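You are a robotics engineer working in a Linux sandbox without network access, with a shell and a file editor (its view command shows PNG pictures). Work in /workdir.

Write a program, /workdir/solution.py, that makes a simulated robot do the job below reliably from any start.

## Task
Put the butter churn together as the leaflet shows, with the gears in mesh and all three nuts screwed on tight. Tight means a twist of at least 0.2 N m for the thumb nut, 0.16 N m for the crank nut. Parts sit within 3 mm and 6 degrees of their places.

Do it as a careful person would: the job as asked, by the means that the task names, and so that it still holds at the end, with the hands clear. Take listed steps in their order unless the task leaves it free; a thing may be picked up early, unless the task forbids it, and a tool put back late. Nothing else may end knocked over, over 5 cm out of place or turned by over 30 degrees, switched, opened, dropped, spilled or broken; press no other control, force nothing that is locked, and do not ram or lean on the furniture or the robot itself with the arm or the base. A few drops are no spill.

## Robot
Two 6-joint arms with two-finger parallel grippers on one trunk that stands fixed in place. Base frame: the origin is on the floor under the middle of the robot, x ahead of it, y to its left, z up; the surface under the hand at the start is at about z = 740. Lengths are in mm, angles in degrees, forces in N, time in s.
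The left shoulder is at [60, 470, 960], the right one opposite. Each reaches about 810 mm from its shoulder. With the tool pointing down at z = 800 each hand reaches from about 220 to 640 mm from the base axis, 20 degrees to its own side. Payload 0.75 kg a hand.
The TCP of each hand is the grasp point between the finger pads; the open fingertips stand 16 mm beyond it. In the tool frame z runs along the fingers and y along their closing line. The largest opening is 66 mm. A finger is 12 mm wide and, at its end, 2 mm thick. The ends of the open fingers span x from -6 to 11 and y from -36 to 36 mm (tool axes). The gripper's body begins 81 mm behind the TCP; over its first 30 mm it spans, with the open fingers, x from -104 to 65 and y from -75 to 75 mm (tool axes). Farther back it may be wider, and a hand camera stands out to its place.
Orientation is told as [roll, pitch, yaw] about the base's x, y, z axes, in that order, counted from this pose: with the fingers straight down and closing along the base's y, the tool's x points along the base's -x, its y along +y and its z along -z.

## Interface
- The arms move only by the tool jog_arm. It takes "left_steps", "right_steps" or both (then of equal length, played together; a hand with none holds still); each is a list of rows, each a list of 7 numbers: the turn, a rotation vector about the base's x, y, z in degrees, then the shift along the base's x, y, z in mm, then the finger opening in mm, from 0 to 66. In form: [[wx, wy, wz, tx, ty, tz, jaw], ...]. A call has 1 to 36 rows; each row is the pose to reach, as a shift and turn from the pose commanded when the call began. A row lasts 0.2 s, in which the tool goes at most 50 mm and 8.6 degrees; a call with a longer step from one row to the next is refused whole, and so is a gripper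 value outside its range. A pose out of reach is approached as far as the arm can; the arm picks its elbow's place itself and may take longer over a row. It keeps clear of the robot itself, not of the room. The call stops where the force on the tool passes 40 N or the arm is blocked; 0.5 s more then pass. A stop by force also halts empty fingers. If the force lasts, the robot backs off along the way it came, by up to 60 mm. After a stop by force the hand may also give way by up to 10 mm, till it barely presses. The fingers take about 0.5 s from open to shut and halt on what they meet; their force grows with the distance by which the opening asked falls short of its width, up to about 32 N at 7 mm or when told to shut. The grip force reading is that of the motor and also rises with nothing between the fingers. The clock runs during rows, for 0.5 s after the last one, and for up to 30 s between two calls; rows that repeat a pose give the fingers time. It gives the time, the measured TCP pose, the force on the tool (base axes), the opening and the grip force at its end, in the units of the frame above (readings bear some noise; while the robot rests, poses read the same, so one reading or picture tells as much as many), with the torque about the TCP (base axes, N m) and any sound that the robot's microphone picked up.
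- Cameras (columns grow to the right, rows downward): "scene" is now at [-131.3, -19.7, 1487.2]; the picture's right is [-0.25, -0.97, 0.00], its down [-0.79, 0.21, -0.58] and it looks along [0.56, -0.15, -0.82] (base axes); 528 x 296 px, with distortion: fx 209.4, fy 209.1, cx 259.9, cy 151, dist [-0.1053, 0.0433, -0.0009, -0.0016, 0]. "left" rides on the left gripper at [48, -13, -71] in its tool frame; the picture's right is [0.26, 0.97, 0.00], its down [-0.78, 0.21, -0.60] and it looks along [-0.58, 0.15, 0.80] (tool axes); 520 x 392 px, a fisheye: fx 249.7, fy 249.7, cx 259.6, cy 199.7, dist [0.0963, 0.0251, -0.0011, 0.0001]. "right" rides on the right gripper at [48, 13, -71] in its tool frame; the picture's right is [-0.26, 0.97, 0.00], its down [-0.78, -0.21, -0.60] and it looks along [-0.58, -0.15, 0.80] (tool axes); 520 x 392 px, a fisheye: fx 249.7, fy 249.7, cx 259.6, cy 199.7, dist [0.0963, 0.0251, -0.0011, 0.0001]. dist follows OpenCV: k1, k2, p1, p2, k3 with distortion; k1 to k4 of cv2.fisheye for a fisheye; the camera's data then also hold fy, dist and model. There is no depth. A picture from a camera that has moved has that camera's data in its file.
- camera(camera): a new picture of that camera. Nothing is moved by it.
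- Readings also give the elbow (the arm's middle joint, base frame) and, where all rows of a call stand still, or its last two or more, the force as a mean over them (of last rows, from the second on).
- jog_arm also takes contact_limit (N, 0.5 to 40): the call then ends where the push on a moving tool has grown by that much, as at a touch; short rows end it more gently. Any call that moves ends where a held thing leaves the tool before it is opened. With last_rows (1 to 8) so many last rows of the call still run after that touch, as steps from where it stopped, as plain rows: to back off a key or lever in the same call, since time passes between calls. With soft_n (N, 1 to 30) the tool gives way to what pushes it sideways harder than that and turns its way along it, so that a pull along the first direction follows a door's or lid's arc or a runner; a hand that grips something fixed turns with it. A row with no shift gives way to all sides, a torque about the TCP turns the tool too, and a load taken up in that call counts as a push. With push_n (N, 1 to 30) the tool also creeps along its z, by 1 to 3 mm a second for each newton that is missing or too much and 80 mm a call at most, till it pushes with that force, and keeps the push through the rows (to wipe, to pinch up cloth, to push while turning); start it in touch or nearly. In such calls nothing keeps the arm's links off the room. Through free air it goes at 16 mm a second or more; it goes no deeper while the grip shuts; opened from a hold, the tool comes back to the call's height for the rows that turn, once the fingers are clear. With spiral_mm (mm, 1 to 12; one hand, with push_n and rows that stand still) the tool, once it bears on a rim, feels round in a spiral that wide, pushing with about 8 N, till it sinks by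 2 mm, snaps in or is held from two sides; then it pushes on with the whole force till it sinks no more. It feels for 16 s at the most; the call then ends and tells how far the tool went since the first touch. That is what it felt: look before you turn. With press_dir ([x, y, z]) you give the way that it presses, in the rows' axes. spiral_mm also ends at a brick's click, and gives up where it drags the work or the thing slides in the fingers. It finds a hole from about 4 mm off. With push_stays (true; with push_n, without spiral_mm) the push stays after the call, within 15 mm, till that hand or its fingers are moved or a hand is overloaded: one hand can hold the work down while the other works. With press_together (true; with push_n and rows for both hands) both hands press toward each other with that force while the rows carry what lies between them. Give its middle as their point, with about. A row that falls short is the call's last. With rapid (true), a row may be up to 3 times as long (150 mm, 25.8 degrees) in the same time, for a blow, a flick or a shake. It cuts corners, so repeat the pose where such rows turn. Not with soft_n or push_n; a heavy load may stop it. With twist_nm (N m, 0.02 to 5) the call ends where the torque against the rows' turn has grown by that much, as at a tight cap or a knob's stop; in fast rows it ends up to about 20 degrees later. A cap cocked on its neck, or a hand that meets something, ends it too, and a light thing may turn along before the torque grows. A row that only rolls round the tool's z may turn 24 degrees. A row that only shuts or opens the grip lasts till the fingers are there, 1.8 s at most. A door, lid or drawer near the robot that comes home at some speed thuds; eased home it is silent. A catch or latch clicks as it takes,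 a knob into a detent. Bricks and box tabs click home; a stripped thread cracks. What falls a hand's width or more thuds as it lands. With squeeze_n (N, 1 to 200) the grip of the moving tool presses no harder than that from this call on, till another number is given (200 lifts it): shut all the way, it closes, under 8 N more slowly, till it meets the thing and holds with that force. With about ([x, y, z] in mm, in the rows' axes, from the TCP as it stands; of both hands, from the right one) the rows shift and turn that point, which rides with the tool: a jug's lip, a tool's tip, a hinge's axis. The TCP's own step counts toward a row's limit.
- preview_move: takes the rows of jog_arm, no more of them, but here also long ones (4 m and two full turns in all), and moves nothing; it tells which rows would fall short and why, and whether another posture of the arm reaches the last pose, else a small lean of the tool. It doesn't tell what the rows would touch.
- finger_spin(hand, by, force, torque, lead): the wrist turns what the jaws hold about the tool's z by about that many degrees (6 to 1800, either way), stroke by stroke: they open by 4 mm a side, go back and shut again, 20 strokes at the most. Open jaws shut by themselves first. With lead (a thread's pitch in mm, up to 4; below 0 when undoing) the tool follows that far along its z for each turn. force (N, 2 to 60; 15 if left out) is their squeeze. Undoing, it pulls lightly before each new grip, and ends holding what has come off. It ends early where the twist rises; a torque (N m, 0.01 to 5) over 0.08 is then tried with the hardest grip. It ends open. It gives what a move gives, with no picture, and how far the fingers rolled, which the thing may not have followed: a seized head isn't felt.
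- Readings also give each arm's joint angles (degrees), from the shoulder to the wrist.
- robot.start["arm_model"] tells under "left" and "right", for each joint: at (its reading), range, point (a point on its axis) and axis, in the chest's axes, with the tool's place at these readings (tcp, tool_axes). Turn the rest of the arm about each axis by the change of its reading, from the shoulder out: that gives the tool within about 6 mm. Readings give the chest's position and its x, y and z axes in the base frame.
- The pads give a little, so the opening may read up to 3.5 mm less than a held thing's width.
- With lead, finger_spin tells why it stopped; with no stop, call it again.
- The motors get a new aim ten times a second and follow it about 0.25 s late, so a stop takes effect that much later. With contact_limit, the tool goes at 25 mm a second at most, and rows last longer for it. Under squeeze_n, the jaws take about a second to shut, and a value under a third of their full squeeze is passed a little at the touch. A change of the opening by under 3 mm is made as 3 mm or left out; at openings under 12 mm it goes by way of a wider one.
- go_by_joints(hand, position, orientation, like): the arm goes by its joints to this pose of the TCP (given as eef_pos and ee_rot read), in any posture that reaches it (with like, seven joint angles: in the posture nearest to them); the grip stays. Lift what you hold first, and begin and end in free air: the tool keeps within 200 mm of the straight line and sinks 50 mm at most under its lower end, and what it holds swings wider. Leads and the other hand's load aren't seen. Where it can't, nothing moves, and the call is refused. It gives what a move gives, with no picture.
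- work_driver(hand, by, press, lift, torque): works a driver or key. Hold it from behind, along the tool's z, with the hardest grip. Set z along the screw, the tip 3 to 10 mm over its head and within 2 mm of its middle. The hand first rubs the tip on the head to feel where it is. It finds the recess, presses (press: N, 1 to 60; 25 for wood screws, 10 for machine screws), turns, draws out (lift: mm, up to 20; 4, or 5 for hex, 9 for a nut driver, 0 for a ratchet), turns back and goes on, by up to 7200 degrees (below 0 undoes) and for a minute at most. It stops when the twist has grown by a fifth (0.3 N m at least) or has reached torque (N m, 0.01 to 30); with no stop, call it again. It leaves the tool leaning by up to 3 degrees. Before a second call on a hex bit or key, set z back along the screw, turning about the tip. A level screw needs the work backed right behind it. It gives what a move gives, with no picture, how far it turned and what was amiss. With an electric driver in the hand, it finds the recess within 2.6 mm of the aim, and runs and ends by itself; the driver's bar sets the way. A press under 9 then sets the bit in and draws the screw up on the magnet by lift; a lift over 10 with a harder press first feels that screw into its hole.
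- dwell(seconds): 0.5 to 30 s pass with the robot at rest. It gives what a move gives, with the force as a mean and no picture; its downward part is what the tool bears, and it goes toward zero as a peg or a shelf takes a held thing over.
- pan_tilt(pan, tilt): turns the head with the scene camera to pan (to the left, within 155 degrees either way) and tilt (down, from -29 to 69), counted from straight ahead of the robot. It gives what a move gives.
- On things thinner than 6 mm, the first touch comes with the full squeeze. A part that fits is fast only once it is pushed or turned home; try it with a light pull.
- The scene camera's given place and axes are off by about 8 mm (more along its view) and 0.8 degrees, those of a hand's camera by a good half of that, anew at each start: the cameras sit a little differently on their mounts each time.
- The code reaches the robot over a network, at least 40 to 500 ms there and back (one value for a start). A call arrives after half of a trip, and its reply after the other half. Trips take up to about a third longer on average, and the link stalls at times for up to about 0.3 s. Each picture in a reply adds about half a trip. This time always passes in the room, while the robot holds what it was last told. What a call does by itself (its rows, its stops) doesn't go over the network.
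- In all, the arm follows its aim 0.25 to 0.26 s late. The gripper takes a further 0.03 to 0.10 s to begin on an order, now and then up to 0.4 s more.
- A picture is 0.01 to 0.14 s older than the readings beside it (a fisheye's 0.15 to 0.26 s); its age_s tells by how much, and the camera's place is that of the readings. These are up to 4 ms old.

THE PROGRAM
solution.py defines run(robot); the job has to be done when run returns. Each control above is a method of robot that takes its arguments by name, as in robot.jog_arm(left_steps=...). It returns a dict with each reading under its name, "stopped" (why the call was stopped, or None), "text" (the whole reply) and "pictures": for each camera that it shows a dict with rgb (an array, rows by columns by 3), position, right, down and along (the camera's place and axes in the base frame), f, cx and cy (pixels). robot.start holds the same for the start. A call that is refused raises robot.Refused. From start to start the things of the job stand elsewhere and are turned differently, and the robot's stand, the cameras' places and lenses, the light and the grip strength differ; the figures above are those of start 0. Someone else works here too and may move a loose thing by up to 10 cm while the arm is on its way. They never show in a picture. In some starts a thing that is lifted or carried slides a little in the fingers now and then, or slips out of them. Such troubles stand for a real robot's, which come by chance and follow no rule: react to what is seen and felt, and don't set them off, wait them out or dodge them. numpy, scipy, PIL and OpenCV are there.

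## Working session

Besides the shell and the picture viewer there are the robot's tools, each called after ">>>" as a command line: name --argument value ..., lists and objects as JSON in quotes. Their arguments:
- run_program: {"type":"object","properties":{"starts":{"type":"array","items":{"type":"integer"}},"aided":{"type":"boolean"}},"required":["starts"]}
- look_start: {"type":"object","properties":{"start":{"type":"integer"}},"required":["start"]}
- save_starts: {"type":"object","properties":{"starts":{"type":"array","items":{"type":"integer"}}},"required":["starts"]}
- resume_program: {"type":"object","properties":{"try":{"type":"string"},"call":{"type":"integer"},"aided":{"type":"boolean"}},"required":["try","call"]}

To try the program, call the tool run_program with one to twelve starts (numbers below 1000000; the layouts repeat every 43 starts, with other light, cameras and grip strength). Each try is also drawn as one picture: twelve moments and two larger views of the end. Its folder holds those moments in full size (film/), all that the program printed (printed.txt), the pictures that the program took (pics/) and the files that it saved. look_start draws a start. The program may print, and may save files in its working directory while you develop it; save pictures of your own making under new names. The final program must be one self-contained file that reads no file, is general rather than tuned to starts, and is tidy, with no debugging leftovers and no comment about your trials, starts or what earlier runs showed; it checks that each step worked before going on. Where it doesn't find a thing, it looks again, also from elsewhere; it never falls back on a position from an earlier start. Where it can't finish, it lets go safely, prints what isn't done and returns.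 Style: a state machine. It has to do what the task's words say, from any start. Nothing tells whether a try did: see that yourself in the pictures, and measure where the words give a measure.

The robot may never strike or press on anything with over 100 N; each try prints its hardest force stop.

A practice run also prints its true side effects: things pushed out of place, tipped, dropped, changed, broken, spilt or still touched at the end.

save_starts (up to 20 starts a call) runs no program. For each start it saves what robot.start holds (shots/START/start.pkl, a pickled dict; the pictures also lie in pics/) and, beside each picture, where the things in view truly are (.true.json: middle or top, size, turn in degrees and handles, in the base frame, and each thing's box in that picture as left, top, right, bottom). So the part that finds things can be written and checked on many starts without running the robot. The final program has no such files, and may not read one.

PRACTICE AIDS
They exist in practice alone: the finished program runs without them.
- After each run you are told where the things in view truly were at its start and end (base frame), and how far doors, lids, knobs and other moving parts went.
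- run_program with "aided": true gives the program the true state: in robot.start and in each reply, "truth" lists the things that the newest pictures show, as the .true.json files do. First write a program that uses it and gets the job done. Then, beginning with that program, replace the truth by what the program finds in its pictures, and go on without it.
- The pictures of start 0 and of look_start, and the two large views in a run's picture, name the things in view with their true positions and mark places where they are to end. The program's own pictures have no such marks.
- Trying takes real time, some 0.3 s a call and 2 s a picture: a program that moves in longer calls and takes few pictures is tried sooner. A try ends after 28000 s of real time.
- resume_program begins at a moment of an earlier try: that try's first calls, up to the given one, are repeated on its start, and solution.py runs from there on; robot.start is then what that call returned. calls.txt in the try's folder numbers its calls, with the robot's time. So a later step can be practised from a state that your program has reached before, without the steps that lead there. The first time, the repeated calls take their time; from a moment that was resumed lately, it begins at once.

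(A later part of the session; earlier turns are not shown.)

```bash
cd /workdir; cat src/p5_bench.py src/p2_parts.py
```

```text
# ---------------------------------------------------------------- the table and what stands on it

NEAR_SIDE, FAR_SIDE, HALF_WIDTH = 180.0, 720.0, 660.0
SIGHT, CLOSE_SIGHT = 520.0, 340.0
STANDS = [(295, -55), (280, -45), (265, -35), (250, -30)]
RESTING = spread(9, 9, 2.5, 0.3, 0.3, 6)
KNOWN = spread(2.5, 2.5, 1.2, 0.3, 0.3, 2)
VIEW_DOUBT = spread(1.2, 1.2, 1.2, 0.3, 0.3, 0.3)


def table_spots(picture, step, sight=SIGHT):
    """A grid over the part of the table that a picture shows."""
    spots = np.mgrid[NEAR_SIDE:FAR_SIDE:step, -HALF_WIDTH:HALF_WIDTH:step].reshape(2, -1).T
    seen = apply(inv(picture.camera), np.c_[spots, np.full(len(spots), TABLE + 15)])
    return spots[picture.shows(picture.project(seen)) & (np.linalg.norm(seen, axis=1) < sight) & (seen[:, 2] > 0)]


def levelled(T):
    return upright(*T[:3, 3], yaw_of(T))


class Bench:
    """All that is known of the frame, the parts and the trays."""

    def __init__(self):
        self.frame = Thing('frame', frame_shape(), green, 0.42, 1.0, range(-90, 90, 15), twins=(180,))
        self.frame.local = np.eye(4)
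        self.trays = [Thing('tray', tray_shape(*size), white, 0.65, 2.0, range(0, 180, 6)) for size in ((245, 270, 14), (118, 355, 20))]
        self.parts = churn_parts()
        self.named = {thing.name: thing for thing in (self.frame, *self.parts)}

    def loose(self):
        return [part for part in self.parts if part.local is None and part.held is None]

    def known(self):
        return [thing for thing in (self.frame, *self.trays, *self.parts) if thing.pose is not None]

    def rested(self, T):
        """The pose stood upright on the table or on a tray, unless it lies on top of something else."""
        if T[2, 3] > TABLE + 25:
            return levelled(T)
        in_tray = any(tray.sure and tray.shape.solids[0].hole.distance(apply(inv(tray.pose), [T[:3, 3]]))[0] < 0
                      for tray in self.trays)
        return upright(*T[:2, 3], TABLE + TRAY_FLOOR * in_tray, yaw_of(T))

    def gap(self, points, margins=0.0, without=None):
        """How much room these points have, beyond their margins, from all that stands about."""
        gap, margins = 30.0, np.broadcast_to(margins, len(points))
        for thing in self.known():
            if thing is not without and thing.held is None:
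                local = apply(inv(thing.pose), points)
                near = (np.hypot(local[:, 0], local[:, 1]) < thing.rough.radius + 40) & (local[:, 2] < thing.rough.height + 40)
                if near.any():
                    gap = min(gap, float((thing.rough.distance(local[near]) - margins[near]).min()))
        return gap

    # -- the churn

    def move_churn(self, T):
        for thing in (self.frame, *self.parts):
            if thing.local is not None:
                thing.pose = T @ thing.local

    def mount(self, part, T):
        """Notes that a part sits on the churn, by where its top is."""
        local = inv(self.frame.pose) @ T
        part.local = upright(*apply(local, (0, 0, part.shape.height))[:2], part.seat.place[2], yaw_of(local))
        part.pose, part.sure = self.frame.pose @ part.local, True

    def seats(self, part):
        """The poses in the frame in which a part fits onto what it goes on."""
        on = self.named[part.seat.on]
        place = apply(on.local, np.subtract(part.seat.place, (0, 0, 0) if on is self.frame else on.seat.place))
        yaw = yaw_of(on.local)
        if part.name == 'large gear':
            pinion = self.named['small gear'].local
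            line = bearing(pinion[:3, 3] - place)
            yaw = line - wrap(yaw_of(pinion) - line, 30) * 12 / 30
        return [upright(*place, yaw + more) for more in range(0, 360, part.seat.period or 10)]

    def lane(self):
        """The frame's way to a stand where both hands reach it from above: first nearer, then sideways."""
        start = upright(*self.frame.pose[:2, 3], TABLE, yaw_of(self.frame.pose))
        for x, y in STANDS:
            corners = [start, shifted(start, (x - start[0, 3], 0, 0)), upright(x, y, TABLE, 180 * round(yaw_of(start) / 180))]
            lane = [between(A, B, share) for A, B in zip(corners, corners[1:])
                    for share in np.linspace(0, 1, int(apart(A, B) / 70) + 2)[1:]]
            if not any(self.swept(tray, tray.pose, lane[-2:]) for tray in self.trays if tray.sure):
                break
        return lane

    def swept(self, thing, T, lane):
        points = apply(T, thing.rough.points) * (1, 1, 0) + (0, 0, TABLE + 5)
        return any(self.frame.shape.solids[0].distance(apply(inv(U), points)).min() < 12 for U in lane)

    def hinders(self, part, T, lane):
        """Whether a part would be in the frame's way, or too near its posts to be picked up."""
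        posts = apply(lane[-1], [(POST[0], side * POST[1], 0) for side in (1, -1)])
        return np.linalg.norm((posts - T[:3, 3])[:, :2], axis=1).min() < 105 or T[2, 3] < TABLE + 3 and self.swept(part, T, lane)

    # -- seeing

    @staticmethod
    def shown(picture, thing, T, sight=SIGHT + 60):
        """The share of a thing that a picture would show."""
        points = apply(inv(picture.camera) @ T, thing.rough.points)
        return float((picture.shows(picture.project(points)) & (np.linalg.norm(points, axis=1) < sight)).mean())

    def measure(self, picture, thing, expected, doubt, camera=VIEW_DOUBT, twins=False):
        """Fits a thing near where it is expected. The fit tells where it was 'seen', its 'score' and whether it is 'good'."""
        view = inv(picture.camera)
        screens = [(other.rough, view @ other.pose) for other in self.known()
                   if other is not thing and other.sure and apart(other.pose, expected) < 150]

        def belief(T):
            lever = carry_over(inv(T))
            return T, doubt + lever @ camera @ lever.T

        def match(T):
            points, directions, sides = sketch(picture, thing.shape, T, screens, 900)
            pixels, normals = picture.normals(apply(T, points)[None], directions[None] @ T[:3, :3].T)
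            return float(likeness(picture, pixels, normals, sides, thing.colour, 1).sum() / max(picture.shows(pixels).sum(), 1))

        prior = belief(view @ expected)
        fit = Fit(picture, thing.shape, hunt(picture, thing.shape, thing.colour, *prior, screens)[0], *prior, screens)
        if twins and thing.twins and fit.count:
            twist = max((upright(0, 0, 0, yaw) for yaw in (0, *thing.twins)), key=lambda twist: match(fit.pose @ twist))
            fit = Fit(picture, thing.shape, fit.pose @ twist, *belief(prior[0] @ twist), screens)
        fit.seen, fit.good = picture.camera @ fit.pose, fit.support >= thing.least and fit.count >= 25
        fit.score = fit.support + match(fit.pose) if fit.good else 0.0
        return fit

    def review(self, picture, wanted):
        """Checks the places of the loose parts that a picture shows from near by, and seeks those that are gone."""
        checked = [part for part in self.loose() if part.pose is not None
                   and (part is wanted or self.shown(picture, part, part.pose, CLOSE_SIGHT) > 0.8)]
        for part in checked:
            fit, part.sure = self.measure(picture, part, part.pose, RESTING), False
            if fit.good and not any(other.sure for other in self.overlapping(part, fit.seen)):
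                self.note(part, fit.seen)
        self.discover([picture], checked)

    def discover(self, pictures, things):
        """Looks all over the pictures for those things whose places are not known, and trusts the best finds first."""
        finds = []
        for picture, thing in itertools.product(pictures, [thing for thing in things if not thing.sure]):
            spots = table_spots(picture, 7.0 if thing in self.trays else 3.5)
            for _, T in sweep(picture, thing.rough, thing.colour, spots, TABLE + 3, thing.yaws):
                if self.shown(picture, thing, T) > 0.7 and not any(other.sure for other in self.overlapping(thing, T)):
                    fit = self.measure(picture, thing, T, spread(3, 3, 3, 0.3, 0.3, 10))
                    if fit.score > thing.telling:
                        finds.append((fit.score / thing.telling * 0.8 ** sum(apart(T, U) < 20 for U in thing.misses), thing, fit.seen))
        for _, thing, T in sorted(finds, key=lambda find: (find[1] not in self.trays, -find[0])):
            if not thing.sure and not any(other.sure for other in self.overlapping(thing, T)):
                self.note(thing, T)

    def overlapping(self, thing, T):
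        def within(a, A, b, B):
            return b.rough.distance(apply(inv(B) @ A, [(0, 0, 6), a.rough.heart])).min() < 6
        if thing in self.trays:
            return [tray for tray in self.trays if tray is not thing and tray.sure and apart(tray.pose, T) < 170]
        return [other for other in self.known() if other is not thing and other not in self.trays and T[2, 3] < TABLE + 25
                and (within(thing, T, other, other.pose) or within(other, other.pose, thing, T))]

    def note(self, thing, T):
        for other in self.overlapping(thing, T):
            if other.local is None:
                other.pose = None
        thing.pose, thing.sure = upright(*T[:2, 3], TABLE, yaw_of(T)) if thing in self.trays else self.rested(T), True
# ---------------------------------------------------------------- the churn's parts
# Each part has its origin under its bore. The frame's front faces its -x.

TABLE = 740.0
TRAY_FLOOR = 6.0
PLATE = 10.2
POST = np.array([22.1, 64.3])
POST_TOP, STUD_TOP = 133.0, 148.5
BRIDGE = 7.7
PIN = np.array([-42.7, 0.0])
PIN_TOP = 43.9


def frame_shape():
    solids = [prism(rounded(139.7, 176, 20.3) + (0.66, 0), 0, PLATE, smooth=True, tag='plate'),
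              cylinder(55, PLATE, 15.6, hole=cylinder(51.1, PLATE, 15.6), tag='ring')]
    for side in (1, -1):
        solids += [cylinder(6.2, PLATE, POST_TOP, POST * (1, side), tag='post'),
                   cylinder(3.9, POST_TOP, STUD_TOP, POST * (1, side), tag='stud')]
    return Shape(solids, 2.0, faint=('ring foot', 'ring hole foot', 'post foot'), bare=('stud',))


def jar_shape():
    return Shape([cylinder(50, 0.5, 100, tag='wall')], 2.5, clear=True, lines=[(50.3, height) for height in (30, 50, 70)])


def paddle_shape():
    solids = [cylinder(4.85, 0, 119.7, tag='shaft'), prism(square(7), 119.7, 141, tag='square'),
              cylinder(7.75, 16.8, 75, tag='wood')]
    for low, high in ((18.4, 41.9), (48.8, 70.3)):
        solids += [prism(bar(-end, end, 3.5), low, high, tag='blade') for end in 33.75 * np.eye(2)]
    return Shape(solids, bare=('shaft', 'square'))


def lid_shape():
    return Shape([cylinder(51.2, 7.4, 10.6, tag='disc'),
                  cylinder(11.7, 10.6, 27, hole=cylinder(5.3, 10.6, 27), tag='hub')])


def bridge_shape():
    solids = [cylinder(13.1, 0, BRIDGE, hole=cylinder(7.5, 0, BRIDGE), tag='hub'),
              cylinder(10.8, 0, BRIDGE, PIN, tag='boss'), prism(bar((-8, 0), PIN, 17.7), 0, BRIDGE, tag='arm'),
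              cylinder(4.0, BRIDGE, 37.2, PIN, tag='pin'), cylinder(3.3, 37.2, PIN_TOP, PIN, tag='thread')]
    for eye in (POST, POST * (1, -1)):
        solids += [cylinder(11.9, 0, BRIDGE, eye, hole=cylinder(5.5, 0, BRIDGE, eye), tag='eye'),
                   prism(bar(8 * unit(eye), eye - 6 * unit(eye), 15.3), 0, BRIDGE, tag='arm')]
    return Shape(solids, bare=('pin', 'thread'))


def thumb_nut_shape():
    return Shape([cylinder(14.2, 5.4, 14.9, hole=cylinder(4.05, 5.4, 14.9), tag='knurl')], 1.0)


def small_gear_shape():
    solids = [cylinder(9.64, 0, 16.8, hole=prism(square(7.2), 0, 16.8), tag='hub')]
    return Shape(solids + [prism(tooth(30 * k, 9.3, 13.85, 2.9, 0.6), 0, 8.9, tag='tooth') for k in range(12)], 1.0)


def large_gear_shape():
    solids = [cylinder(27.95, 0, 8.5, tag='disc'), cylinder(12, 8.5, 20.7, tag='hub'),
              prism(square(14.1), 20.7, 26.4, hole=prism(square(8.8), 20.7, 26.4), tag='square'),
              prism(square(14.1), 26.4, 27.4, top=square(11), hole=prism(square(8.8), 26.4, 27.4), tag='bevel')]
    return Shape(solids + [prism(tooth(6 + 12 * k, 27.75, 31.9, 3.0, 0.6), 0, 8.5, tag='tooth') for k in range(30)])


def crank_shape():
    knob, weight = (46.1, 0), (-35.1, 0)
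    return Shape([cylinder(15, 0, 5.5, hole=prism(square(14.9), 0, 5.5), tag='eye'),
                  prism(bar((9, 0), knob, 12.4), 0, 5.5, tag='arm'), prism(bar((-9, 0), weight, 12.4), 0, 5.5, tag='arm'),
                  cylinder(8.7, 5.5, 31.6, knob, top=9.2, tag='knob'), cylinder(13.8, 0, 11.6, weight, tag='weight'),
                  cylinder(13.8, 11.6, 13.6, weight, top=12.4, tag='cap')], bare=('eye', 'arm', 'weight', 'cap'))


def crank_nut_shape():
    return Shape([cylinder(13.1, 5, 14.3, tag='knurl'), cylinder(13.1, 14.3, 16.5, top=9, tag='dome')], 1.0)


def tray_shape(length, width, height):
    """A tray's rim."""
    hollow = prism(rounded(length - 8, width - 8, 14), -50, height + 50, smooth=True)
    return Shape([prism(rounded(length, width, 18), 0, height, hole=hollow, smooth=True, tag='rim')], 3.0,
                 faint=('rim foot', 'rim side'))


@functools.lru_cache(None)
def finger_shape(opening):
    """Both fingers in the tool's axes."""
    solids = []
    for side in (1, -1):
        def section(x0, x1, inner, outer):
            y0, y1 = sorted((side * (opening / 2 + inner), side * (opening / 2 + outer)))
            return np.array([[x1, y1], [x0, y1], [x0, y0], [x1, y0]])
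        middle = section(-21.1, 19.1, 5.42, 25.75)
        solids += [prism(middle, -38, 16.2, top=section(-1.44, 8.48, 0.05, 1.76), smooth=True, tag='wedge'),
                   prism(section(-27.35, 26, 7.2, 34), -55, -38, top=middle, smooth=True, tag='root'),
                   prism(section(-36, 0, 6, 34), -81, -55, top=section(-27.35, 0, 7.2, 34), smooth=True, tag='root')]
    return Shape(solids, 1.0, faint=('wedge foot', 'root foot', 'root top', 'root side'))


@functools.lru_cache(None)
def hand_skin(opening):
    """Points all over the hand in the tool's axes, and the gap that each should keep from other things."""
    body = np.array([[65.0, 75], [-104, 75], [-104, -75], [65, -75]])
    points = np.vstack([finger_shape(opening).skin(7), cylinder(20, -81, -55, (48, 0)).skin(15),
                        cylinder(45, -230, -111).skin(25)] + [prism(k * body, -111, -81).skin(20) for k in (1, 0.75, 0.5)])
    return points, np.clip(1.5 + 0.12 * (16 - points[:, 2]), 1.5, 11)


def green(r, g, b):
    return ((g - np.maximum(r, b)) / (g + 10) - 0.04) / 0.1


def red(r, g, b):
    return ((r - np.maximum(g, b)) / (r + 10) - 0.25) / 0.2


def brass(r, g, b):
    return ((np.minimum(r, g) - b) / (g + 10) - 0.2) / 0.2


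def wood(r, g, b):
    return ((r - b) / (r + 10) - 0.15) / 0.15


def white(r, g, b):
    return (r / (b + 10) - 0.76) / 0.12


def black(r, g, b):
    most, least = np.maximum(np.maximum(r, g), b), np.minimum(np.minimum(r, g), b)
    return np.minimum((140 - most) / 50, (0.4 - (most - least) / (most + 20)) / 0.15)


def dark(r, g, b):
    return (110 - np.maximum(np.maximum(r, g), b)) / 40


def stack(*steps):
    """A plain stand-in for a round part, from the radius and top of each step."""
    feet = [0] + [top for _, top in steps]
    return Shape([cylinder(radius, foot, top, tag='step') for (radius, top), foot in zip(steps, feet)])


class Thing:
    """Something on the table, how to tell it in a picture, and what is known of its place.

    least is the share of its edges that a picture must match where it is expected, and telling the score
    that it needs elsewhere; yaws are those to try in a search; twins are turns after which it looks nearly
    the same. Besides its pose it has a 'local' one in the frame while it is on the churn, and a 'held' one
    in the tool while it is carried.
    """

    def __init__(self, name, shape, colour, least, telling, yaws=(0,), rough=None, twins=()):
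        self.name, self.shape, self.colour, self.least, self.telling = name, shape, colour, least, telling
        self.yaws, self.rough, self.twins = yaws, rough or shape, twins
        self.round = len(yaws) == 1 and not twins
        self.pose, self.sure, self.misses = None, False, []
        self.local, self.held = None, None


# The fingertips close 'at' this place, 'tip' mm high, and then read 'width'. 'yaws' is None where any will do;
# 'pinch' is the point of the tool that meets the part.
Grip = namedtuple('Grip', 'at tip opening width lean yaws pinch', defaults=(0, None, (3, 0, 9)))
# A part meets what it goes 'on' at 'entry' mm above its 'place' in the frame, and fits every 'period' degrees.
# The hand steers by the 'guide'. A part with a 'door' comes in from that side instead of from above.
Seat = namedtuple('Seat', 'place entry on guide period door', defaults=('frame', 'frame', None, None))
# A nut runs down in about 'turn' degrees, and is then tightened to 'twist'; 'needed' is the least that will do.
Thread = namedtuple('Thread', 'turn twist needed')
PITCH = 1.25


class Part(Thing):
    """A thing that goes onto the frame, with the hand that puts it there."""

    def __init__(self, side, grip, seat, *looks, thread=None, **more):
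        super().__init__(*looks, **more)
        self.side, self.grip, self.seat, self.thread = side, grip, seat, thread
        self.grasped, self.turned, self.done = None, 0.0, False
        self.skin = self.rough.skin(12)


def churn_parts():
    """The parts in the leaflet's order."""
    top, on_axis = POST_TOP + BRIDGE, (0, 0, 9)
    crank_yaws = [side + skew for side in (0, 180) for skew in (0, 15, -15, 30, -30)]
    thumb_nuts = [
        Part('right', Grip((0, 0), 4.5, 44, 26.5, pinch=on_axis), Seat((POST[0], side * POST[1], top), 7.4, guide='bridge'),
             name, thumb_nut_shape(), brass, 0.65, 1.9, rough=stack((14.2, 14.9)), thread=Thread(2035, 0.32, 0.2))
        for name, side in (('first thumb nut', -1), ('second thumb nut', 1))]
    return [
        Part('left', Grip((0, -48.6), 71, 26, 4.0, 20), Seat((0, 0, 11.5), 5.0, door=(100, 0, 40)),
             'jar', jar_shape(), None, 0.42, 0.95),
        Part('left', Grip((0, 0), 103, 36, 8.6, 20), Seat((0, 0, 18), 10.0, 'jar'),
             'paddle', paddle_shape(), wood, 0.42, 1.15, range(0, 90, 15)),
        Part('left', Grip((0, 0), 12.8, 44, 22.6, 10), Seat((0, 0, 106), 53.0, 'paddle'),
             'lid', lid_shape(), None, 0.55, 1.25),
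        Part('right', Grip((-24, 0), 0.6, 36, 17.5, 10, (0, 180)), Seat((0, 0, POST_TOP), 15.5, period=360),
             'bridge', bridge_shape(), green, 0.5, 1.4, range(0, 360, 10)),
        *thumb_nuts,
        Part('right', Grip((0, 0), 10.3, 36, 17.9), Seat((0, 0, top), 18.3, 'paddle', 'bridge', 90),
             'small gear', small_gear_shape(), brass, 0.45, 0.82, rough=stack((12.5, 8.9), (9.6, 16.8)), twins=(30, 60)),
        Part('right', Grip((0, 0), 11.8, 40, 23.4), Seat((*PIN, top), 36.2, 'bridge', 'bridge', 12),
             'large gear', large_gear_shape(), red, 0.42, 0.85, rough=stack((30.5, 8.5), (12, 20.7), (8, 27.4)),
             twins=range(12, 180, 12)),
        Part('right', Grip((0, 0), 0.7, 46, 28.9, 0, crank_yaws), Seat((*PIN, top + 21), 6.7, 'large gear', 'large gear', 90),
             'crank', crank_shape(), wood, 0.45, 1.2, range(0, 360, 10)),
        Part('right', Grip((0, 0), 7.5, 40, 24.7, pinch=on_axis), Seat((*PIN, POST_TOP + 37.2), 6.9, 'large gear', 'large gear'),
             'crank nut', crank_nut_shape(), black, 0.55, 2.0, thread=Thread(1920, 0.28, 0.16))]
```

```bash
cd /workdir; cat dev/hooks2.py; cat dev/mk.py; grep -n "roll" runs/026_start15/out.txt | cut -c1-200 | head -90
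```

```text
import sys
DEV = dict(tap=None, shots=[], states=[], quiet=0, job=None)
def N(): return DEV['tap'].n
def plain(f): return {k: v for k, v in f.__dict__.items() if k not in ('picture', 'points', 'directions', 'random', 'tags', 'belief', 'matched')}
def thing_state(t): return {a: b for a, b in t.__dict__.items() if a in ('pose', 'sure', 'misses', 'local', 'held', 'grasped', 'turned', 'done', 'extra') or a in getattr(t, 'SAVED', ())}
def things_of(job): return [job.bench.frame, *job.bench.trays, *job.bench.parts]
def dump_state(job):
    nm = lambda x: None if x is None else x.name
    hands = {s: {**{k: v for k, v in h.__dict__.items() if k not in ('robot', 'bench', 'reply', 'cargo', 'chain')}, 'cargo': nm(h.cargo), 'chain': h.chain.__dict__} for s, h in job.hands.items()}
    rest = {k: v for k, v in job.__dict__.items() if k not in ('robot', 'bench', 'hands', 'hand', 'part', 'sightings', 'setbacks')}
    return pickle.dumps(dict(hands=hands, things=[thing_state(t) for t in things_of(job)], hand=job.hand and job.hand.side, part=nm(job.part), rest=rest,
        setbacks={nm(k): v for k, v in job.setbacks.items()}, sightings=[(a.side, j, dict(pose=f.pose, weights=f.weights), m) for a, j, f, m in job.sightings]))
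def load_state(job, blob):
    d = pickle.loads(blob); named = lambda n: None if n is None else job.bench.named[n]
    for s, v in d['hands'].items():
        h = job.hands[s]; h.chain.__dict__.update(v.pop('chain')); h.cargo = named(v.pop('cargo')); h.__dict__.update(v)
    for t, v in zip(things_of(job), d['things']): t.__dict__.update(v)
    job.hand = d['hand'] and job.hands[d['hand']]; job.part = named(d['part']); job.__dict__.update(d['rest'])
    job.setbacks = Counter({named(k): v for k, v in d['setbacks'].items()}); job.sightings = []
    for side, j, f, m in d['sightings']:
        g = Fit.__new__(Fit); g.__dict__.update(f); job.sightings.append((job.hands[side], j, g, m))
def patch(cls, name):
    def deco(f):
        old = getattr(cls, name)
        new = functools.wraps(old)(lambda self, *a, **k: f(old, self, *a, **k)); setattr(cls, name, new)
    return deco
@patch(Arm, 'snap')
def _(old, self, *a, **k):
    p = old(self, *a, **k); p.n = N()
    p.shot = dict(n=N(), side=self.side, joints=self.joints, camera=p.camera, tool=p.tool, mount=self.mount, opening=self.opening, fits=[], truth=DEV['tap'].truth); DEV['shots'].append(p.shot)
    return p
@patch(Bench, 'discover')
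def _(old, self, pictures, things):
    DEV['quiet'] += 1; was = [t for t in things if not t.sure]
    try: old(self, pictures, things)
    finally: DEV['quiet'] -= 1
    if was: print(N(), 'discover', ' | '.join(f"{t.name} {np.round(t.pose[:3,3]).astype(int) if t.sure else '-'}{verr(t, t.pose, None) if t.sure else ''}" for t in was))
def all_truth_now():
    T = {}
    for s in DEV['shots']:
        names = {t['name'] for t in s['truth'] or []}
        for t in s['truth'] or []:
            if 'foot_top_z' in t and t['name'] in ('thumb nut', 'enamel tray'): T[(t['name'], tuple(np.round(np.array(t['centre'][:2]) / 5)))] = t
            elif 'foot_top_z' in t: T[t['name']] = t
    return list(T.values())
def verr(thing, T, truth):
    truth = truth if truth is not None else all_truth_now()
    if thing.name not in TRUE: return ''
    L = [t for t in true_items(truth, thing.name) if 'foot_top_z' in t]
    if not L: return ''
    U = true_pose(L, thing.name, T[:3, 3]); t = min(L, key=lambda t: norm(np.array(t['centre']) - T[:3, 3]))
    per = {'small gear': 90, 'large gear': 90, 'paddle': 90}.get(thing.name, 360)
    return f" err {np.round((T - U)[:3, 3], 1)}" + ('' if thing.round else f" {wrap(yaw_of(T) - yaw_of(U), per):.1f}") + (f" tilt {t['tilt']:.0f}" if t.get('tilt', 0) > 1.5 else '')
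@patch(Bench, 'measure')
def _(old, self, picture, thing, expected, *a, **k):
    f = old(self, picture, thing, expected, *a, **k)
    if not DEV['quiet'] and hasattr(picture, 'shot'):
        picture.shot['fits'].append((thing.name, expected, plain(f))); m = step_of(inv(expected) @ f.seen)
        print(f"  {picture.n} see {thing.name}{'*' if thing.held is not None else ''} {f.support:.2f}/{f.count}/{f.score:.2f}{'' if f.good else ' BAD'} by {np.round(m, 1)}{verr(thing, f.seen, picture.shot['truth'])}")
    return f
def seat_gap(h):
    s = DEV.get('seat')
    return np.round(h.gap_to(h.bench.frame.pose @ s), 1) if s is not None and h.cargo is not None else ''
for _n in ('dip', 'peck', 'slide'):
    @patch(Arm, _n)
    def _(old, self, *a, _n=_n, **k):
        r = old(self, *a, **k); print(f"  {N()} {_n} {np.round(a[0], 1) if _n != 'slide' else ''} gap {seat_gap(self)} F {np.round(self.force)} {[e[:70] for e in extra(r)]}"); return r
@patch(Arm, 'settle')
def _(old, self, goal, point=(0, 0, 0), *a, **k):
    n = N(); r = old(self, goal, point, *a, **k)
    if not r or N() - n > 3: print(f"  {N()} settle {N() - n} {'' if r else 'UNSETTLED'} {np.round(self.miss(goal, point), 1)}")
    return r
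@patch(Arm, 'roll')
def _(old, self, angle, *a, **k):
    z = self.pose[2, 3]; r = old(self, angle, *a, **k)
    if self.jaw == 0: print(f"  {N()} roll {angle:.0f} j5 {self.joints[5]:.0f} twist {self.twist:.3f} dz {self.pose[2, 3] - z:.2f} open {self.opening} {r['stopped'] or ''}"[:120])
    return r
@patch(Hand, 'clasp')
def _(old, self, name, width):
    try: old(self, name, width)
    finally: print(f"  {N()} clasp {name} {self.opening} ({width}) force {self.reply[self.side + '_grasp_force']}")
@patch(Hand, 'best_grasp')
def _(old, self, thing, grip):
    g = old(self, thing, grip)
    if g.tool is not None: T = thing.pose @ g.tool; print(f"  grasp {self.side} {thing.name} at {np.round(thing.pose[:3, 3])} cost {g.cost:.1f} lean {180 - tilt_of(g.tool):.0f} j5 {self.joints_for(T)[5]:.0f} room {self.room(T, grip.opening, thing):.1f} stretch {self.stretch(T):.0f}")
    return g
@patch(Hand, 'best_seat')
def _(old, self):
    s = DEV['seat'] = old(self); print('  seat', None if s is None else brief(s), 'held', np.round(step_of(pose(axes=DOWN) @ self.cargo.held), 1)); return s
@patch(Arm, 'account')
def _(old, self, reply, aim):
    e = [x for x in extra(reply) if x.strip() and any(w in x.lower() for w in ('sound', 'heard', 'thud', 'click', 'crack', 'left the', 'slip'))]
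    if reply['stopped'] or e: print(f"  {N()} !! {reply['stopped']} {e}"[:250])
    return old(self, reply, aim)
STATES = 'start choose locate survey draw_in aim find pick set_aside put_on resume screw inspect recover give_up let_go finish report'.split() + EXTRA_STATES
for _n in STATES:
    @patch(Job, _n)
    def _(old, self, _n=_n):
        if _n != 'choose':
            print(f"== {N()} {_n} {self.part.name if self.part else ''} t={DEV['tap'].time} real={time.time() - DEV['t0']:.0f}")
            DEV['states'].append((N(), _n, self.part and self.part.name, dump_state(self)))
            if STOP and STOP(self, _n): return None
        r = old(self)
        if _n == 'locate': print('  errors', [h.errors for h in self.hands.values()], 'marks', np.round(self.marks, 1).tolist(), [round(s[2].misfit) for s in self.sightings], told(DEV['shots'][-1]['truth'], 'frame'))
        return r
def run(robot):
    real = sys.stdout; sys.stdout = open('out.txt', 'w', buffering=1)
    tap = DEV['tap'] = Tap(robot); DEV['t0'] = time.time(); DEV['shots'] = []; DEV['states'] = []; job = None
    saved = pickle.loads(zlib.decompress(base64.b64decode(RESUME))) if RESUME else None
    try:
        if saved: tap.start = saved['start']
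        job = Job(tap)
        if saved:
            load_state(job, saved['blob']); tap.n = saved['n']; job.start = getattr(job, saved['state'])
            for h in job.hands.values(): h.reply = robot.start
        job.run()
    except Exception:
        traceback.print_exc(file=sys.stdout); traceback.print_exc(file=real, limit=-2)
    start = {**tap.start, 'pictures': {k: {**v, 'rgb': np.zeros((4, 4, 3), np.uint8)} for k, v in tap.start['pictures'].items()}}
    pickle.dump(dict(log=tap.log, shots=DEV['shots'], states=DEV['states'], start=start), open('log.pkl', 'wb'))
    sys.stdout.close(); sys.stdout = real
    lines = open('out.txt').read().split('\n')
    print('\n'.join(l[:110] for l in lines if l and not l.startswith((' ', '==')) and 'discover' not in l)[-900:], f'calls {tap.n} real {time.time() - DEV["t0"]:.0f}')
# usage: mk.py final | mk.py dev [stop-expression] [run:call[:state]]
import sys, glob, pickle, base64, zlib, numpy as np
s='\n\n'.join(open(f).read() for f in sorted(glob.glob('/workdir/src/p[1-9]*.py')))
if sys.argv[1]=='dev':
    res=''; stop=sys.argv[2] if len(sys.argv)>2 else ''
    if len(sys.argv)>3:
        run,n,*st=sys.argv[3].split(':'); L=pickle.load(open(f'/workdir/runs/{run}/log.pkl','rb'))
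        n,state,part,blob=[x for x in L['states'] if x[0]==int(n) and (not st or x[1]==st[0])][0]
        res=base64.b64encode(zlib.compress(pickle.dumps(dict(start=L['start'],n=n,state=state,blob=blob)))).decode(); print('resume',run,'at call',n,state,part)
    s+=f'\nEXTRA_STATES=[]\nRESUME={res!r}\nSTOP={"(lambda job, state: "+stop+")" if stop else None}\n'+open('/workdir/dev/hooks.py').read()+open('/workdir/dev/hooks2.py').read()
compile(s,'solution.py','exec'); open('/workdir/solution.py','w').write(s); print(len(s.split('\n')),'lines')
233:  310 roll 250 j5 157 twist -0.152 dz -2.25 open 26.3 
236:  315 roll 304 j5 145 twist -0.098 dz -0.80 open 27.2 
238:  320 roll 304 j5 146 twist -0.102 dz -0.50 open 27.2 
240:  326 roll 304 j5 145 twist -0.113 dz -0.66 open 27.0 
242:  331 roll 304 j5 145 twist -0.139 dz -0.80 open 26.5 
244:  337 roll 304 j5 146 twist -0.123 dz -0.81 open 26.5 
246:  342 roll 119 j5 -39 twist -0.030 dz -0.36 open 26.3 
248:  343 roll 170 j5 123 twist 0.204 dz -0.12 open 26.5 stopped in row 34 (right hand): the torque grew by the amount asked
249:  344 roll 2 j5 124 twist -0.261 dz -0.01 open 26.5 
250:  345 roll 2 j5 126 twist -0.259 dz 0.00 open 26.5 
251:  346 roll 2 j5 128 twist -0.248 dz -0.01 open 26.5 
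252:  347 roll 2 j5 130 twist -0.305 dz -0.01 open 26.5 
253:  348 roll 2 j5 132 twist -0.263 dz 0.12 open 26.6 
254:  349 roll 2 j5 134 twist -0.301 dz -0.01 open 26.7 
255:  350 roll 2 j5 136 twist -0.306 dz 0.22 open 26.7 
256:  351 roll 2 j5 138 twist -0.141 dz -0.01 open 26.6 
257:  352 roll 2 j5 141 twist -0.140 dz -0.19 open 26.3 
258:  353 roll 2 j5 143 twist -0.151 dz -0.02 open 26.2 
259:  354 roll 2 j5 144 twist -0.158 dz 0.11 open 26.0 
260:  355 roll 2 j5 147 twist -0.243 dz 0.07 open 25.9 
261:  356 roll 2 j5 149 twist -0.209 dz -0.02 open 25.8 
262:  357 roll 2 j5 151 twist -0.238 dz 0.01 open 25.8 
272:  373 roll 170 j5 -144 twist 0.297 dz -0.08 open 26.5 stopped in row 4 (right hand): the torque grew by the amount asked
273:  374 roll 2 j5 -144 twist -0.338 dz -0.01 open 26.3 
274:  375 roll 2 j5 -142 twist -0.342 dz 0.11 open 26.5 
275:  376 roll 2 j5 -140 twist -0.371 dz -0.01 open 26.5 
276:  377 roll 2 j5 -138 twist -0.380 dz 0.03 open 26.5 
277:  378 roll 2 j5 -136 twist -0.342 dz -0.00 open 26.6 
278:  379 roll 2 j5 -134 twist -0.349 dz 0.02 open 26.7 
279:  380 roll 2 j5 -132 twist -0.271 dz -0.20 open 26.7 
280:  381 roll 2 j5 -129 twist -0.172 dz 0.04 open 26.7 
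281:  382 roll 2 j5 -127 twist -0.102 dz 0.12 open 26.5 
282:  383 roll 2 j5 -126 twist -0.230 dz -0.01 open 26.5 
283:  384 roll 2 j5 -124 twist -0.170 dz 0.32 open 26.0 
284:  385 roll 2 j5 -121 twist -0.294 dz 0.13 open 25.9 
285:  386 roll 2 j5 -119 twist -0.244 dz -0.20 open 25.8 
286:  387 roll 2 j5 -118 twist -0.236 dz 0.02 open 25.9 
318:  421 roll 313 j5 158 twist -0.091 dz -3.29 open 26.5 
322:  431 roll 304 j5 146 twist -0.094 dz -0.58 open 27.2 
324:  436 roll 304 j5 145 twist -0.125 dz -0.53 open 27.0 
326:  441 roll 304 j5 145 twist -0.112 dz -0.71 open 26.7 
328:  446 roll 304 j5 145 twist -0.128 dz -0.65 open 26.5 
330:  454 roll 304 j5 145 twist -0.088 dz -0.75 open 26.3 
332:  459 roll 56 j5 -103 twist -0.130 dz -0.09 open 26.5 
333:  460 roll 170 j5 67 twist -0.199 dz -0.42 open 25.9 
335:  461 roll 79 j5 120 twist 0.059 dz 3.75 open 0.0 stopped in row 11 (right hand): the held thing left the tool; the comm
336:  462 roll 2 j5 121 twist -0.096 dz -0.11 open 0.0 
337:  463 roll 2 j5 123 twist -0.091 dz -0.51 open 0.0 
338:  464 roll 2 j5 125 twist -0.111 dz 0.22 open 0.0 
339:  465 roll 2 j5 127 twist -0.064 dz 0.01 open 0.0 
340:  466 roll 2 j5 129 twist -0.096 dz 0.02 open 0.0 
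341:  467 roll 2 j5 131 twist -0.117 dz -0.20 open 0.0 
342:  468 roll 2 j5 133 twist -0.064 dz -0.10 open 0.0 
343:  469 roll 2 j5 135 twist -0.083 dz -0.07 open 0.0 
344:  470 roll 2 j5 137 twist -0.094 dz 0.21 open 0.0 
345:  471 roll 2 j5 139 twist -0.071 dz 0.10 open 0.0 
346:  472 roll 2 j5 141 twist -0.062 dz 0.33 open 0.0 
347:  473 roll 2 j5 143 twist -0.040 dz 0.84 open 0.0 
348:  474 roll 2 j5 145 twist -0.121 dz 0.10 open 0.0 
349:  475 roll 2 j5 147 twist -0.088 dz 0.08 open 0.0 
```

```bash
cd /workdir; sed -n 228,400p runs/026_start15/out.txt | grep -v "roll 2 " | cut -c1-170; ls runs/026_start15; tail -c 1500 runs/026_start15/printed.txt
```

```text
  307 see bridge 0.74/262/1.78 by [-0.6  0.2 -0.3  0.1 -0.4  0.1] err [-0.8 -4.   1.7] 0.2
  308 peck [-0.7 -1.4 -0. ] gap [-0.8 -0.5 -8.3  0.1  0.1  0.4] F [-2. -4.  6.] []
  309 see first thumb nut* 0.83/114/2.21 by [-1.5 -0.4  1.1 -0.2  1.3 -0. ] err [-1.  -4.1  1.8]
  309 see first thumb nut* 0.82/114/2.20 by [-1.6 -0.4  1.1 -0.3  1.4 -0. ] err [-1.  -4.1  1.8]
  309 see bridge 0.75/263/1.77 by [ 0.1 -0.1  0.2  0.2 -0.4 -0. ] err [-0.7 -4.1  1.9] 0.1
  310 roll 250 j5 157 twist -0.152 dz -2.25 open 26.3 
== 310 screw first thumb nut t=607.9 real=439
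  314 clasp first thumb nut 27.2 (26.5) force 21.4
  315 roll 304 j5 145 twist -0.098 dz -0.80 open 27.2 
  319 clasp first thumb nut 27.2 (26.5) force 21.2
  320 roll 304 j5 146 twist -0.102 dz -0.50 open 27.2 
  325 clasp first thumb nut 27.0 (26.5) force 20.6
  326 roll 304 j5 145 twist -0.113 dz -0.66 open 27.0 
  330 clasp first thumb nut 26.7 (26.5) force 20.9
  331 roll 304 j5 145 twist -0.139 dz -0.80 open 26.5 
  336 clasp first thumb nut 26.5 (26.5) force 20.7
  337 roll 304 j5 146 twist -0.123 dz -0.81 open 26.5 
  341 clasp first thumb nut 26.3 (26.5) force 20.9
  342 roll 119 j5 -39 twist -0.030 dz -0.36 open 26.3 
  343 !! stopped in row 34 (right hand): the torque grew by the amount asked; the commanded pose is now the measured one []
  343 roll 170 j5 123 twist 0.204 dz -0.12 open 26.5 stopped in row 34 (right hand): the torque grew by the amount asked
screw: the first thumb nut is not tight yet
== 360 recover first thumb nut t=726.5 real=511
  361 slide  gap  F [-1.  0. -4.] []
  362 slide  gap  F [-0. -0. -4.] []
== 362 resume first thumb nut t=730.0 real=512
  365 see bridge 0.78/297/1.94 by [ 0.9 -1.6  1.   0.2  0.  -0.9] err [-0.8 -4.6  1.9] 0.3
== 367 screw first thumb nut t=741.3 real=516
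  372 clasp first thumb nut 27.2 (26.5) force 20.6
  373 !! stopped in row 4 (right hand): the torque grew by the amount asked; the commanded pose is now the measured one []
  373 roll 170 j5 -144 twist 0.297 dz -0.08 open 26.5 stopped in row 4 (right hand): the torque grew by the amount asked
== 390 inspect first thumb nut t=771.0 real=533
  391 see bridge 0.90/431/2.10 by [ 0.4  0.5 -0.9  0.1 -0.2 -0.2] err [-0.3 -4.1  1. ] 0.0
  391 see first thumb nut 0.92/175/2.53 by [ 0.2 -1.4 -1.6 -0.1  1.   0. ] err [-0.7 -3.3 -0.8]
== 391 aim second thumb nut t=771.0 real=534
  394 see frame 0.73/132/1.82 by [ 2.  -1.4  0.7  0.4  0.3  0.5] err [ 1.1 -3.9  1.8] 1.0
  394 see bridge 0.84/225/2.51 by [-2.7  2.2 -0.5  0.3  0.2 -0.5] err [ 0.1 -4.1  1.2] 0.1
== 394 find second thumb nut t=777.9 real=537
  396 see second thumb nut 0.81/186/2.63 by [-0.6 -0.3  0.5  0.   0.  -0. ] err [-3.4 -3.5  0.5]
== 396 pick second thumb nut t=783.8 real=539
  grasp right second thumb nut at [ 644. -463.  740.] cost 6.1 lean 3 j5 47 room 10.0 stretch 576
  398 see second thumb nut 0.84/185/2.57 by [ 1.   0.4 -0.4 -0.1 -0.   0.5] err [-2.4 -3.2 -0.4]
  400 see second thumb nut 0.84/182/2.28 by [ 0.4  0.3  0.3 -0.1 -0.1  0. ] err [-2.  -2.9 -0. ]
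  408 settle 7  [-0.1 -0.4 -0.8  0.2  0.1  0.3]
  409 clasp second thumb nut 27.2 (26.5) force 20.5
  411 see second thumb nut* 0.85/120/2.19 by [ 0.3 -0.4 -0.  -0.3  0.5  0.1] err [-2.9 -3.9 -0.1]
  411 see second thumb nut* 0.86/120/2.20 by [ 0.3 -0.4 -0.  -0.3  0.5  0.1] err [-2.9 -3.9 -0.1]
== 411 put_on second thumb nut t=804.3 real=549
  seat (22.1,64.3,140.7 yaw -100.0 tilt 0.0) held [ -0.8   0.  -21.7   1.1   3.4  43.7]
  414 see second thumb nut* 0.79/117/2.14 by [-0.3  0.1 -0.2  0.5  0.7  0. ] err [-0.2 -3.   3. ]
  414 see second thumb nut* 0.79/117/2.15 by [-0.3  0.1 -0.1  0.5  0.8  0. ] err [-0.2 -3.   3. ]
  414 see bridge 0.74/258/1.68 by [-0.4  0.7  0.5  0.1  0.  -0.2] err [-0.1 -3.6  2.2] -0.2
  416 see second thumb nut* 0.79/117/2.13 by [-0.2  0.1 -0.2  0.4  0.8  0. ] err [-0.4 -3.   2.9]
  416 see second thumb nut* 0.79/117/2.13 by [-0.2  0.1 -0.2  0.4  0.8  0. ] err [-0.5 -3.   2.9]
  416 see bridge 0.73/264/1.66 by [ 0.4  0.3  0.3  0.2 -0.1  0. ] err [ 0.3 -3.3  2.5] -0.2
  418 see second thumb nut* 0.75/118/2.07 by [-0.3  0.  -0.3  0.4  0.9  0. ] err [-0.3 -3.4  3.2]
  418 see second thumb nut* 0.75/118/2.07 by [-0.3  0.  -0.3  0.4  0.9  0. ] err [-0.3 -3.4  3.2]
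  418 see bridge 0.77/214/1.65 by [-0.3 -0.4  0.3  0.2 -0.2 -0.1] err [-0.1 -3.7  2.8] -0.3
  419 dip [ -0.5   0.2 -11.1] gap [-0.8 -1.5 -6.6 -0.2 -0.2 -0.5] F [-4. -7.  2.] []
  420 see second thumb nut* 0.80/115/2.19 by [ 1.1 -1.2 -0.2  0.8  1.7  0.1] err [-0.5 -2.8  2.6]
  420 see second thumb nut* 0.81/115/2.20 by [ 1.1 -1.2 -0.2  0.8  1.8  0.1] err [-0.5 -2.8  2.6]
  420 see bridge 0.78/197/1.66 by [-0.  -0.  -0.4  0.2 -0.1  0.1] err [-0.1 -3.8  2.4] -0.2
  421 roll 313 j5 158 twist -0.091 dz -3.29 open 26.5 
== 421 screw second thumb nut t=837.3 real=570
  429 settle 4  [-0.1  0.   1.3 -0.4  0.2 -0.1]
  430 clasp second thumb nut 27.2 (26.5) force 21.2
  431 roll 304 j5 146 twist -0.094 dz -0.58 open 27.2 
  435 clasp second thumb nut 27.0 (26.5) force 20.8
  436 roll 304 j5 145 twist -0.125 dz -0.53 open 27.0 
  440 clasp second thumb nut 26.9 (26.5) force 21.0
  441 roll 304 j5 145 twist -0.112 dz -0.71 open 26.7 
  445 clasp second thumb nut 26.5 (26.5) force 21.1
  446 roll 304 j5 145 twist -0.128 dz -0.65 open 26.5 
  453 clasp second thumb nut 26.3 (26.5) force 21.5
  454 roll 304 j5 145 twist -0.088 dz -0.75 open 26.3 
  458 clasp second thumb nut 26.5 (26.5) force 20.9
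  459 roll 56 j5 -103 twist -0.130 dz -0.09 open 26.5 
  460 roll 170 j5 67 twist -0.199 dz -0.42 open 25.9 
  461 !! stopped in row 11 (right hand): the held thing left the tool; the commanded pose is now the measured one ['stopped in row 11 (right hand): the held thing left th
  461 roll 79 j5 120 twist 0.059 dz 3.75 open 0.0 stopped in row 11 (right hand): the held thing left the tool; the comm
screw: the second thumb nut is not tight yet
== 478 recover second thumb nut t=963.5 real=644
calls.txt
film
film.png
log.pkl
out.txt
pics
printed.txt
solution.py
put_on: the paddle slipped out of the left hand
screw: the first thumb nut is not tight yet
screw: the second thumb nut is not tight yet calls 478 real 644
```

```bash
cd /workdir; grep -n "roll\|clasp" runs/026_start1/out.txt | awk '{ $1=""; print }' | cut -c1-100 | sed 's/stopped in row/STOP/; s/(right hand).*//' | paste -sd'|' | cut -c1-7000
```

```text
 57 clasp post 12.7 (11.0) force 33.3| 58 clasp post 12.7 (11.0) force 33.0| 106 clasp jar 3.5 (4.0) force 33.4| 138 clasp paddle 8.5 (8.6) force 33.1| 166 clasp lid 23.0 (22.6) force 32.9| 194 clasp bridge 17.5 (17.5) force 32.5| 228 clasp first thumb nut 26.9 (26.5) force 33.2| 240 roll 245 j5 158 twist -0.083 dz -2.37 open 26.2| 246 clasp first thumb nut 26.9 (26.5) force 32.4| 247 roll 302 j5 146 twist -0.149 dz -0.78 open 26.9| 251 clasp first thumb nut 26.9 (26.5) force 32.9| 252 roll 303 j5 145 twist -0.129 dz -0.74 open 26.9| 256 clasp first thumb nut 26.7 (26.5) force 33.2| 257 roll 303 j5 145 twist -0.155 dz -0.50 open 26.7| 263 clasp first thumb nut 26.2 (26.5) force 32.8| 264 roll 303 j5 146 twist -0.145 dz -0.72 open 26.2| 269 clasp first thumb nut 26.0 (26.5) force 33.0| 270 roll 304 j5 146 twist -0.095 dz -1.10 open 26.0| 277 clasp first thumb nut 26.2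 (26.5) force 32.9| 278 roll 127 j5 -31 twist -0.137 dz -0.45 open 26.2| 279 roll 170 j5 131 twist 0.212 dz 0.06 open 26.2 STOP 34 | 280 roll 2 j5 131 twist -0.344 dz -0.02 open 26.2| 281 roll 2 j5 133 twist -0.423 dz -0.01 open 26.2| 282 roll 2 j5 135 twist -0.475 dz 0.09 open 26.2| 305 clasp second thumb nut 26.0 (26.5) force 33.1| 332 clasp second thumb nut 26.9 (26.5) force 33.7| 352 roll 302 j5 157 twist -0.138 dz -2.16 open 26.2| 360 clasp second thumb nut 26.9 (26.5) force 33.3| 361 roll 305 j5 145 twist -0.160 dz -0.73 open 26.9| 366 clasp second thumb nut 26.9 (26.5) force 33.3| 367 roll 304 j5 146 twist -0.118 dz -0.76 open 26.9| 372 clasp second thumb nut 26.9 (26.5) force 33.1| 373 roll 304 j5 145 twist -0.158 dz -0.91 open 26.9| 377 clasp second thumb nut 26.7 (26.5) force 32.8| 378 roll 304 j5 145 twist -0.179 dz -0.90 open 26.5| 382 clasp second thumb nut 26.2 (26.5) force 32.9| 383 roll 304 j5 146 twist -0.154 dz -0.80 open 26.0| 388 clasp second thumb nut 26.2 (26.5) force 33.1| 389 roll 66 j5 -93 twist -0.145 dz -0.15 open 26.2| 390 roll 170 j5 61 twist 0.231 dz -1.23 open 26.2 STOP 32 | 391 roll 2 j5 61 twist -0.442 dz 0.00 open 26.2| 392 roll 2 j5 63 twist -0.500 dz -0.07 open 26.2| 409 clasp small gear 17.9 (17.9) force 32.7| 436 clasp large gear 23.2 (23.4) force 33.1| 472 clasp crank 28.8 (28.9) force 33.1| 505 clasp crank nut 24.8 (24.7) force 33.3| 518 roll 229 j5 158 twist -0.157 dz -2.77 open 25.1| 525 clasp crank nut 24.4 (24.7) force 32.9| 526 roll 303 j5 146 twist -0.119 dz -0.68 open 24.4| 531 clasp crank nut 24.6 (24.7) force 33.3| 532 roll 304 j5 145 twist -0.156 dz -0.60 open 24.6| 538 clasp crank nut 24.6 (24.7) force 33.0| 539 roll 303 j5 146 twist -0.144 dz -0.85 open 24.4| 545 clasp crank nut 24.6 (24.7) force 32.8| 546 roll 303 j5 145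 twist -0.163 dz -0.70 open 24.4| 551 clasp crank nut 24.6 (24.7) force 32.9| 552 roll 303 j5 146 twist -0.146 dz -1.25 open 24.4| 559 clasp crank nut 24.6 (24.7) force 32.5| 560 roll 27 j5 -132 twist -0.142 dz -0.10 open 24.6| 561 roll 170 j5 38 twist -0.335 dz -0.47 open 24.6| 562 roll 108 j5 90 twist 0.124 dz 0.25 open 0.0 STOP 11 | 563 roll 2 j5 91 twist -0.107 dz -0.02 open 0.0| 564 roll 2 j5 93 twist -0.129 dz 0.03 open 0.0| 565 roll 2 j5 95 twist -0.094 dz 0.17 open 0.0| 566 roll 2 j5 97 twist -0.122 dz -0.07 open 0.0| 567 roll 2 j5 99 twist -0.124 dz -0.03 open 0.0| 568 roll 2 j5 101 twist -0.112 dz 0.07 open 0.0| 569 roll 2 j5 103 twist -0.105 dz -0.06 open 0.0| 570 roll 2 j5 105 twist -0.121 dz 0.09 open 0.0| 571 roll 2 j5 107 twist -0.078 dz 0.02 open 0.0| 572 roll 2 j5 109 twist -0.103 dz 0.66 open 0.0| 573 roll 2 j5 111 twist -0.115 dz 0.02 open 0.0| 574 roll 2 j5 113 twist -0.092 dz -0.02 open 0.0| 575 roll 2 j5 115 twist -0.118 dz -0.01 open 0.0| 576 roll 2 j5 117 twist -0.097 dz 0.03 open 0.0| 591 clasp crank nut 24.6 (24.7) force 32.9| 592 roll 170 j5 -156 twist 0.258 dz 0.13 open 24.6 STOP 2 | 593 roll 2 j5 -156 twist -0.338 dz 0.00 open 24.6| 594 roll 2 j5 -154 twist -0.419 dz 0.06 open 24.6
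```

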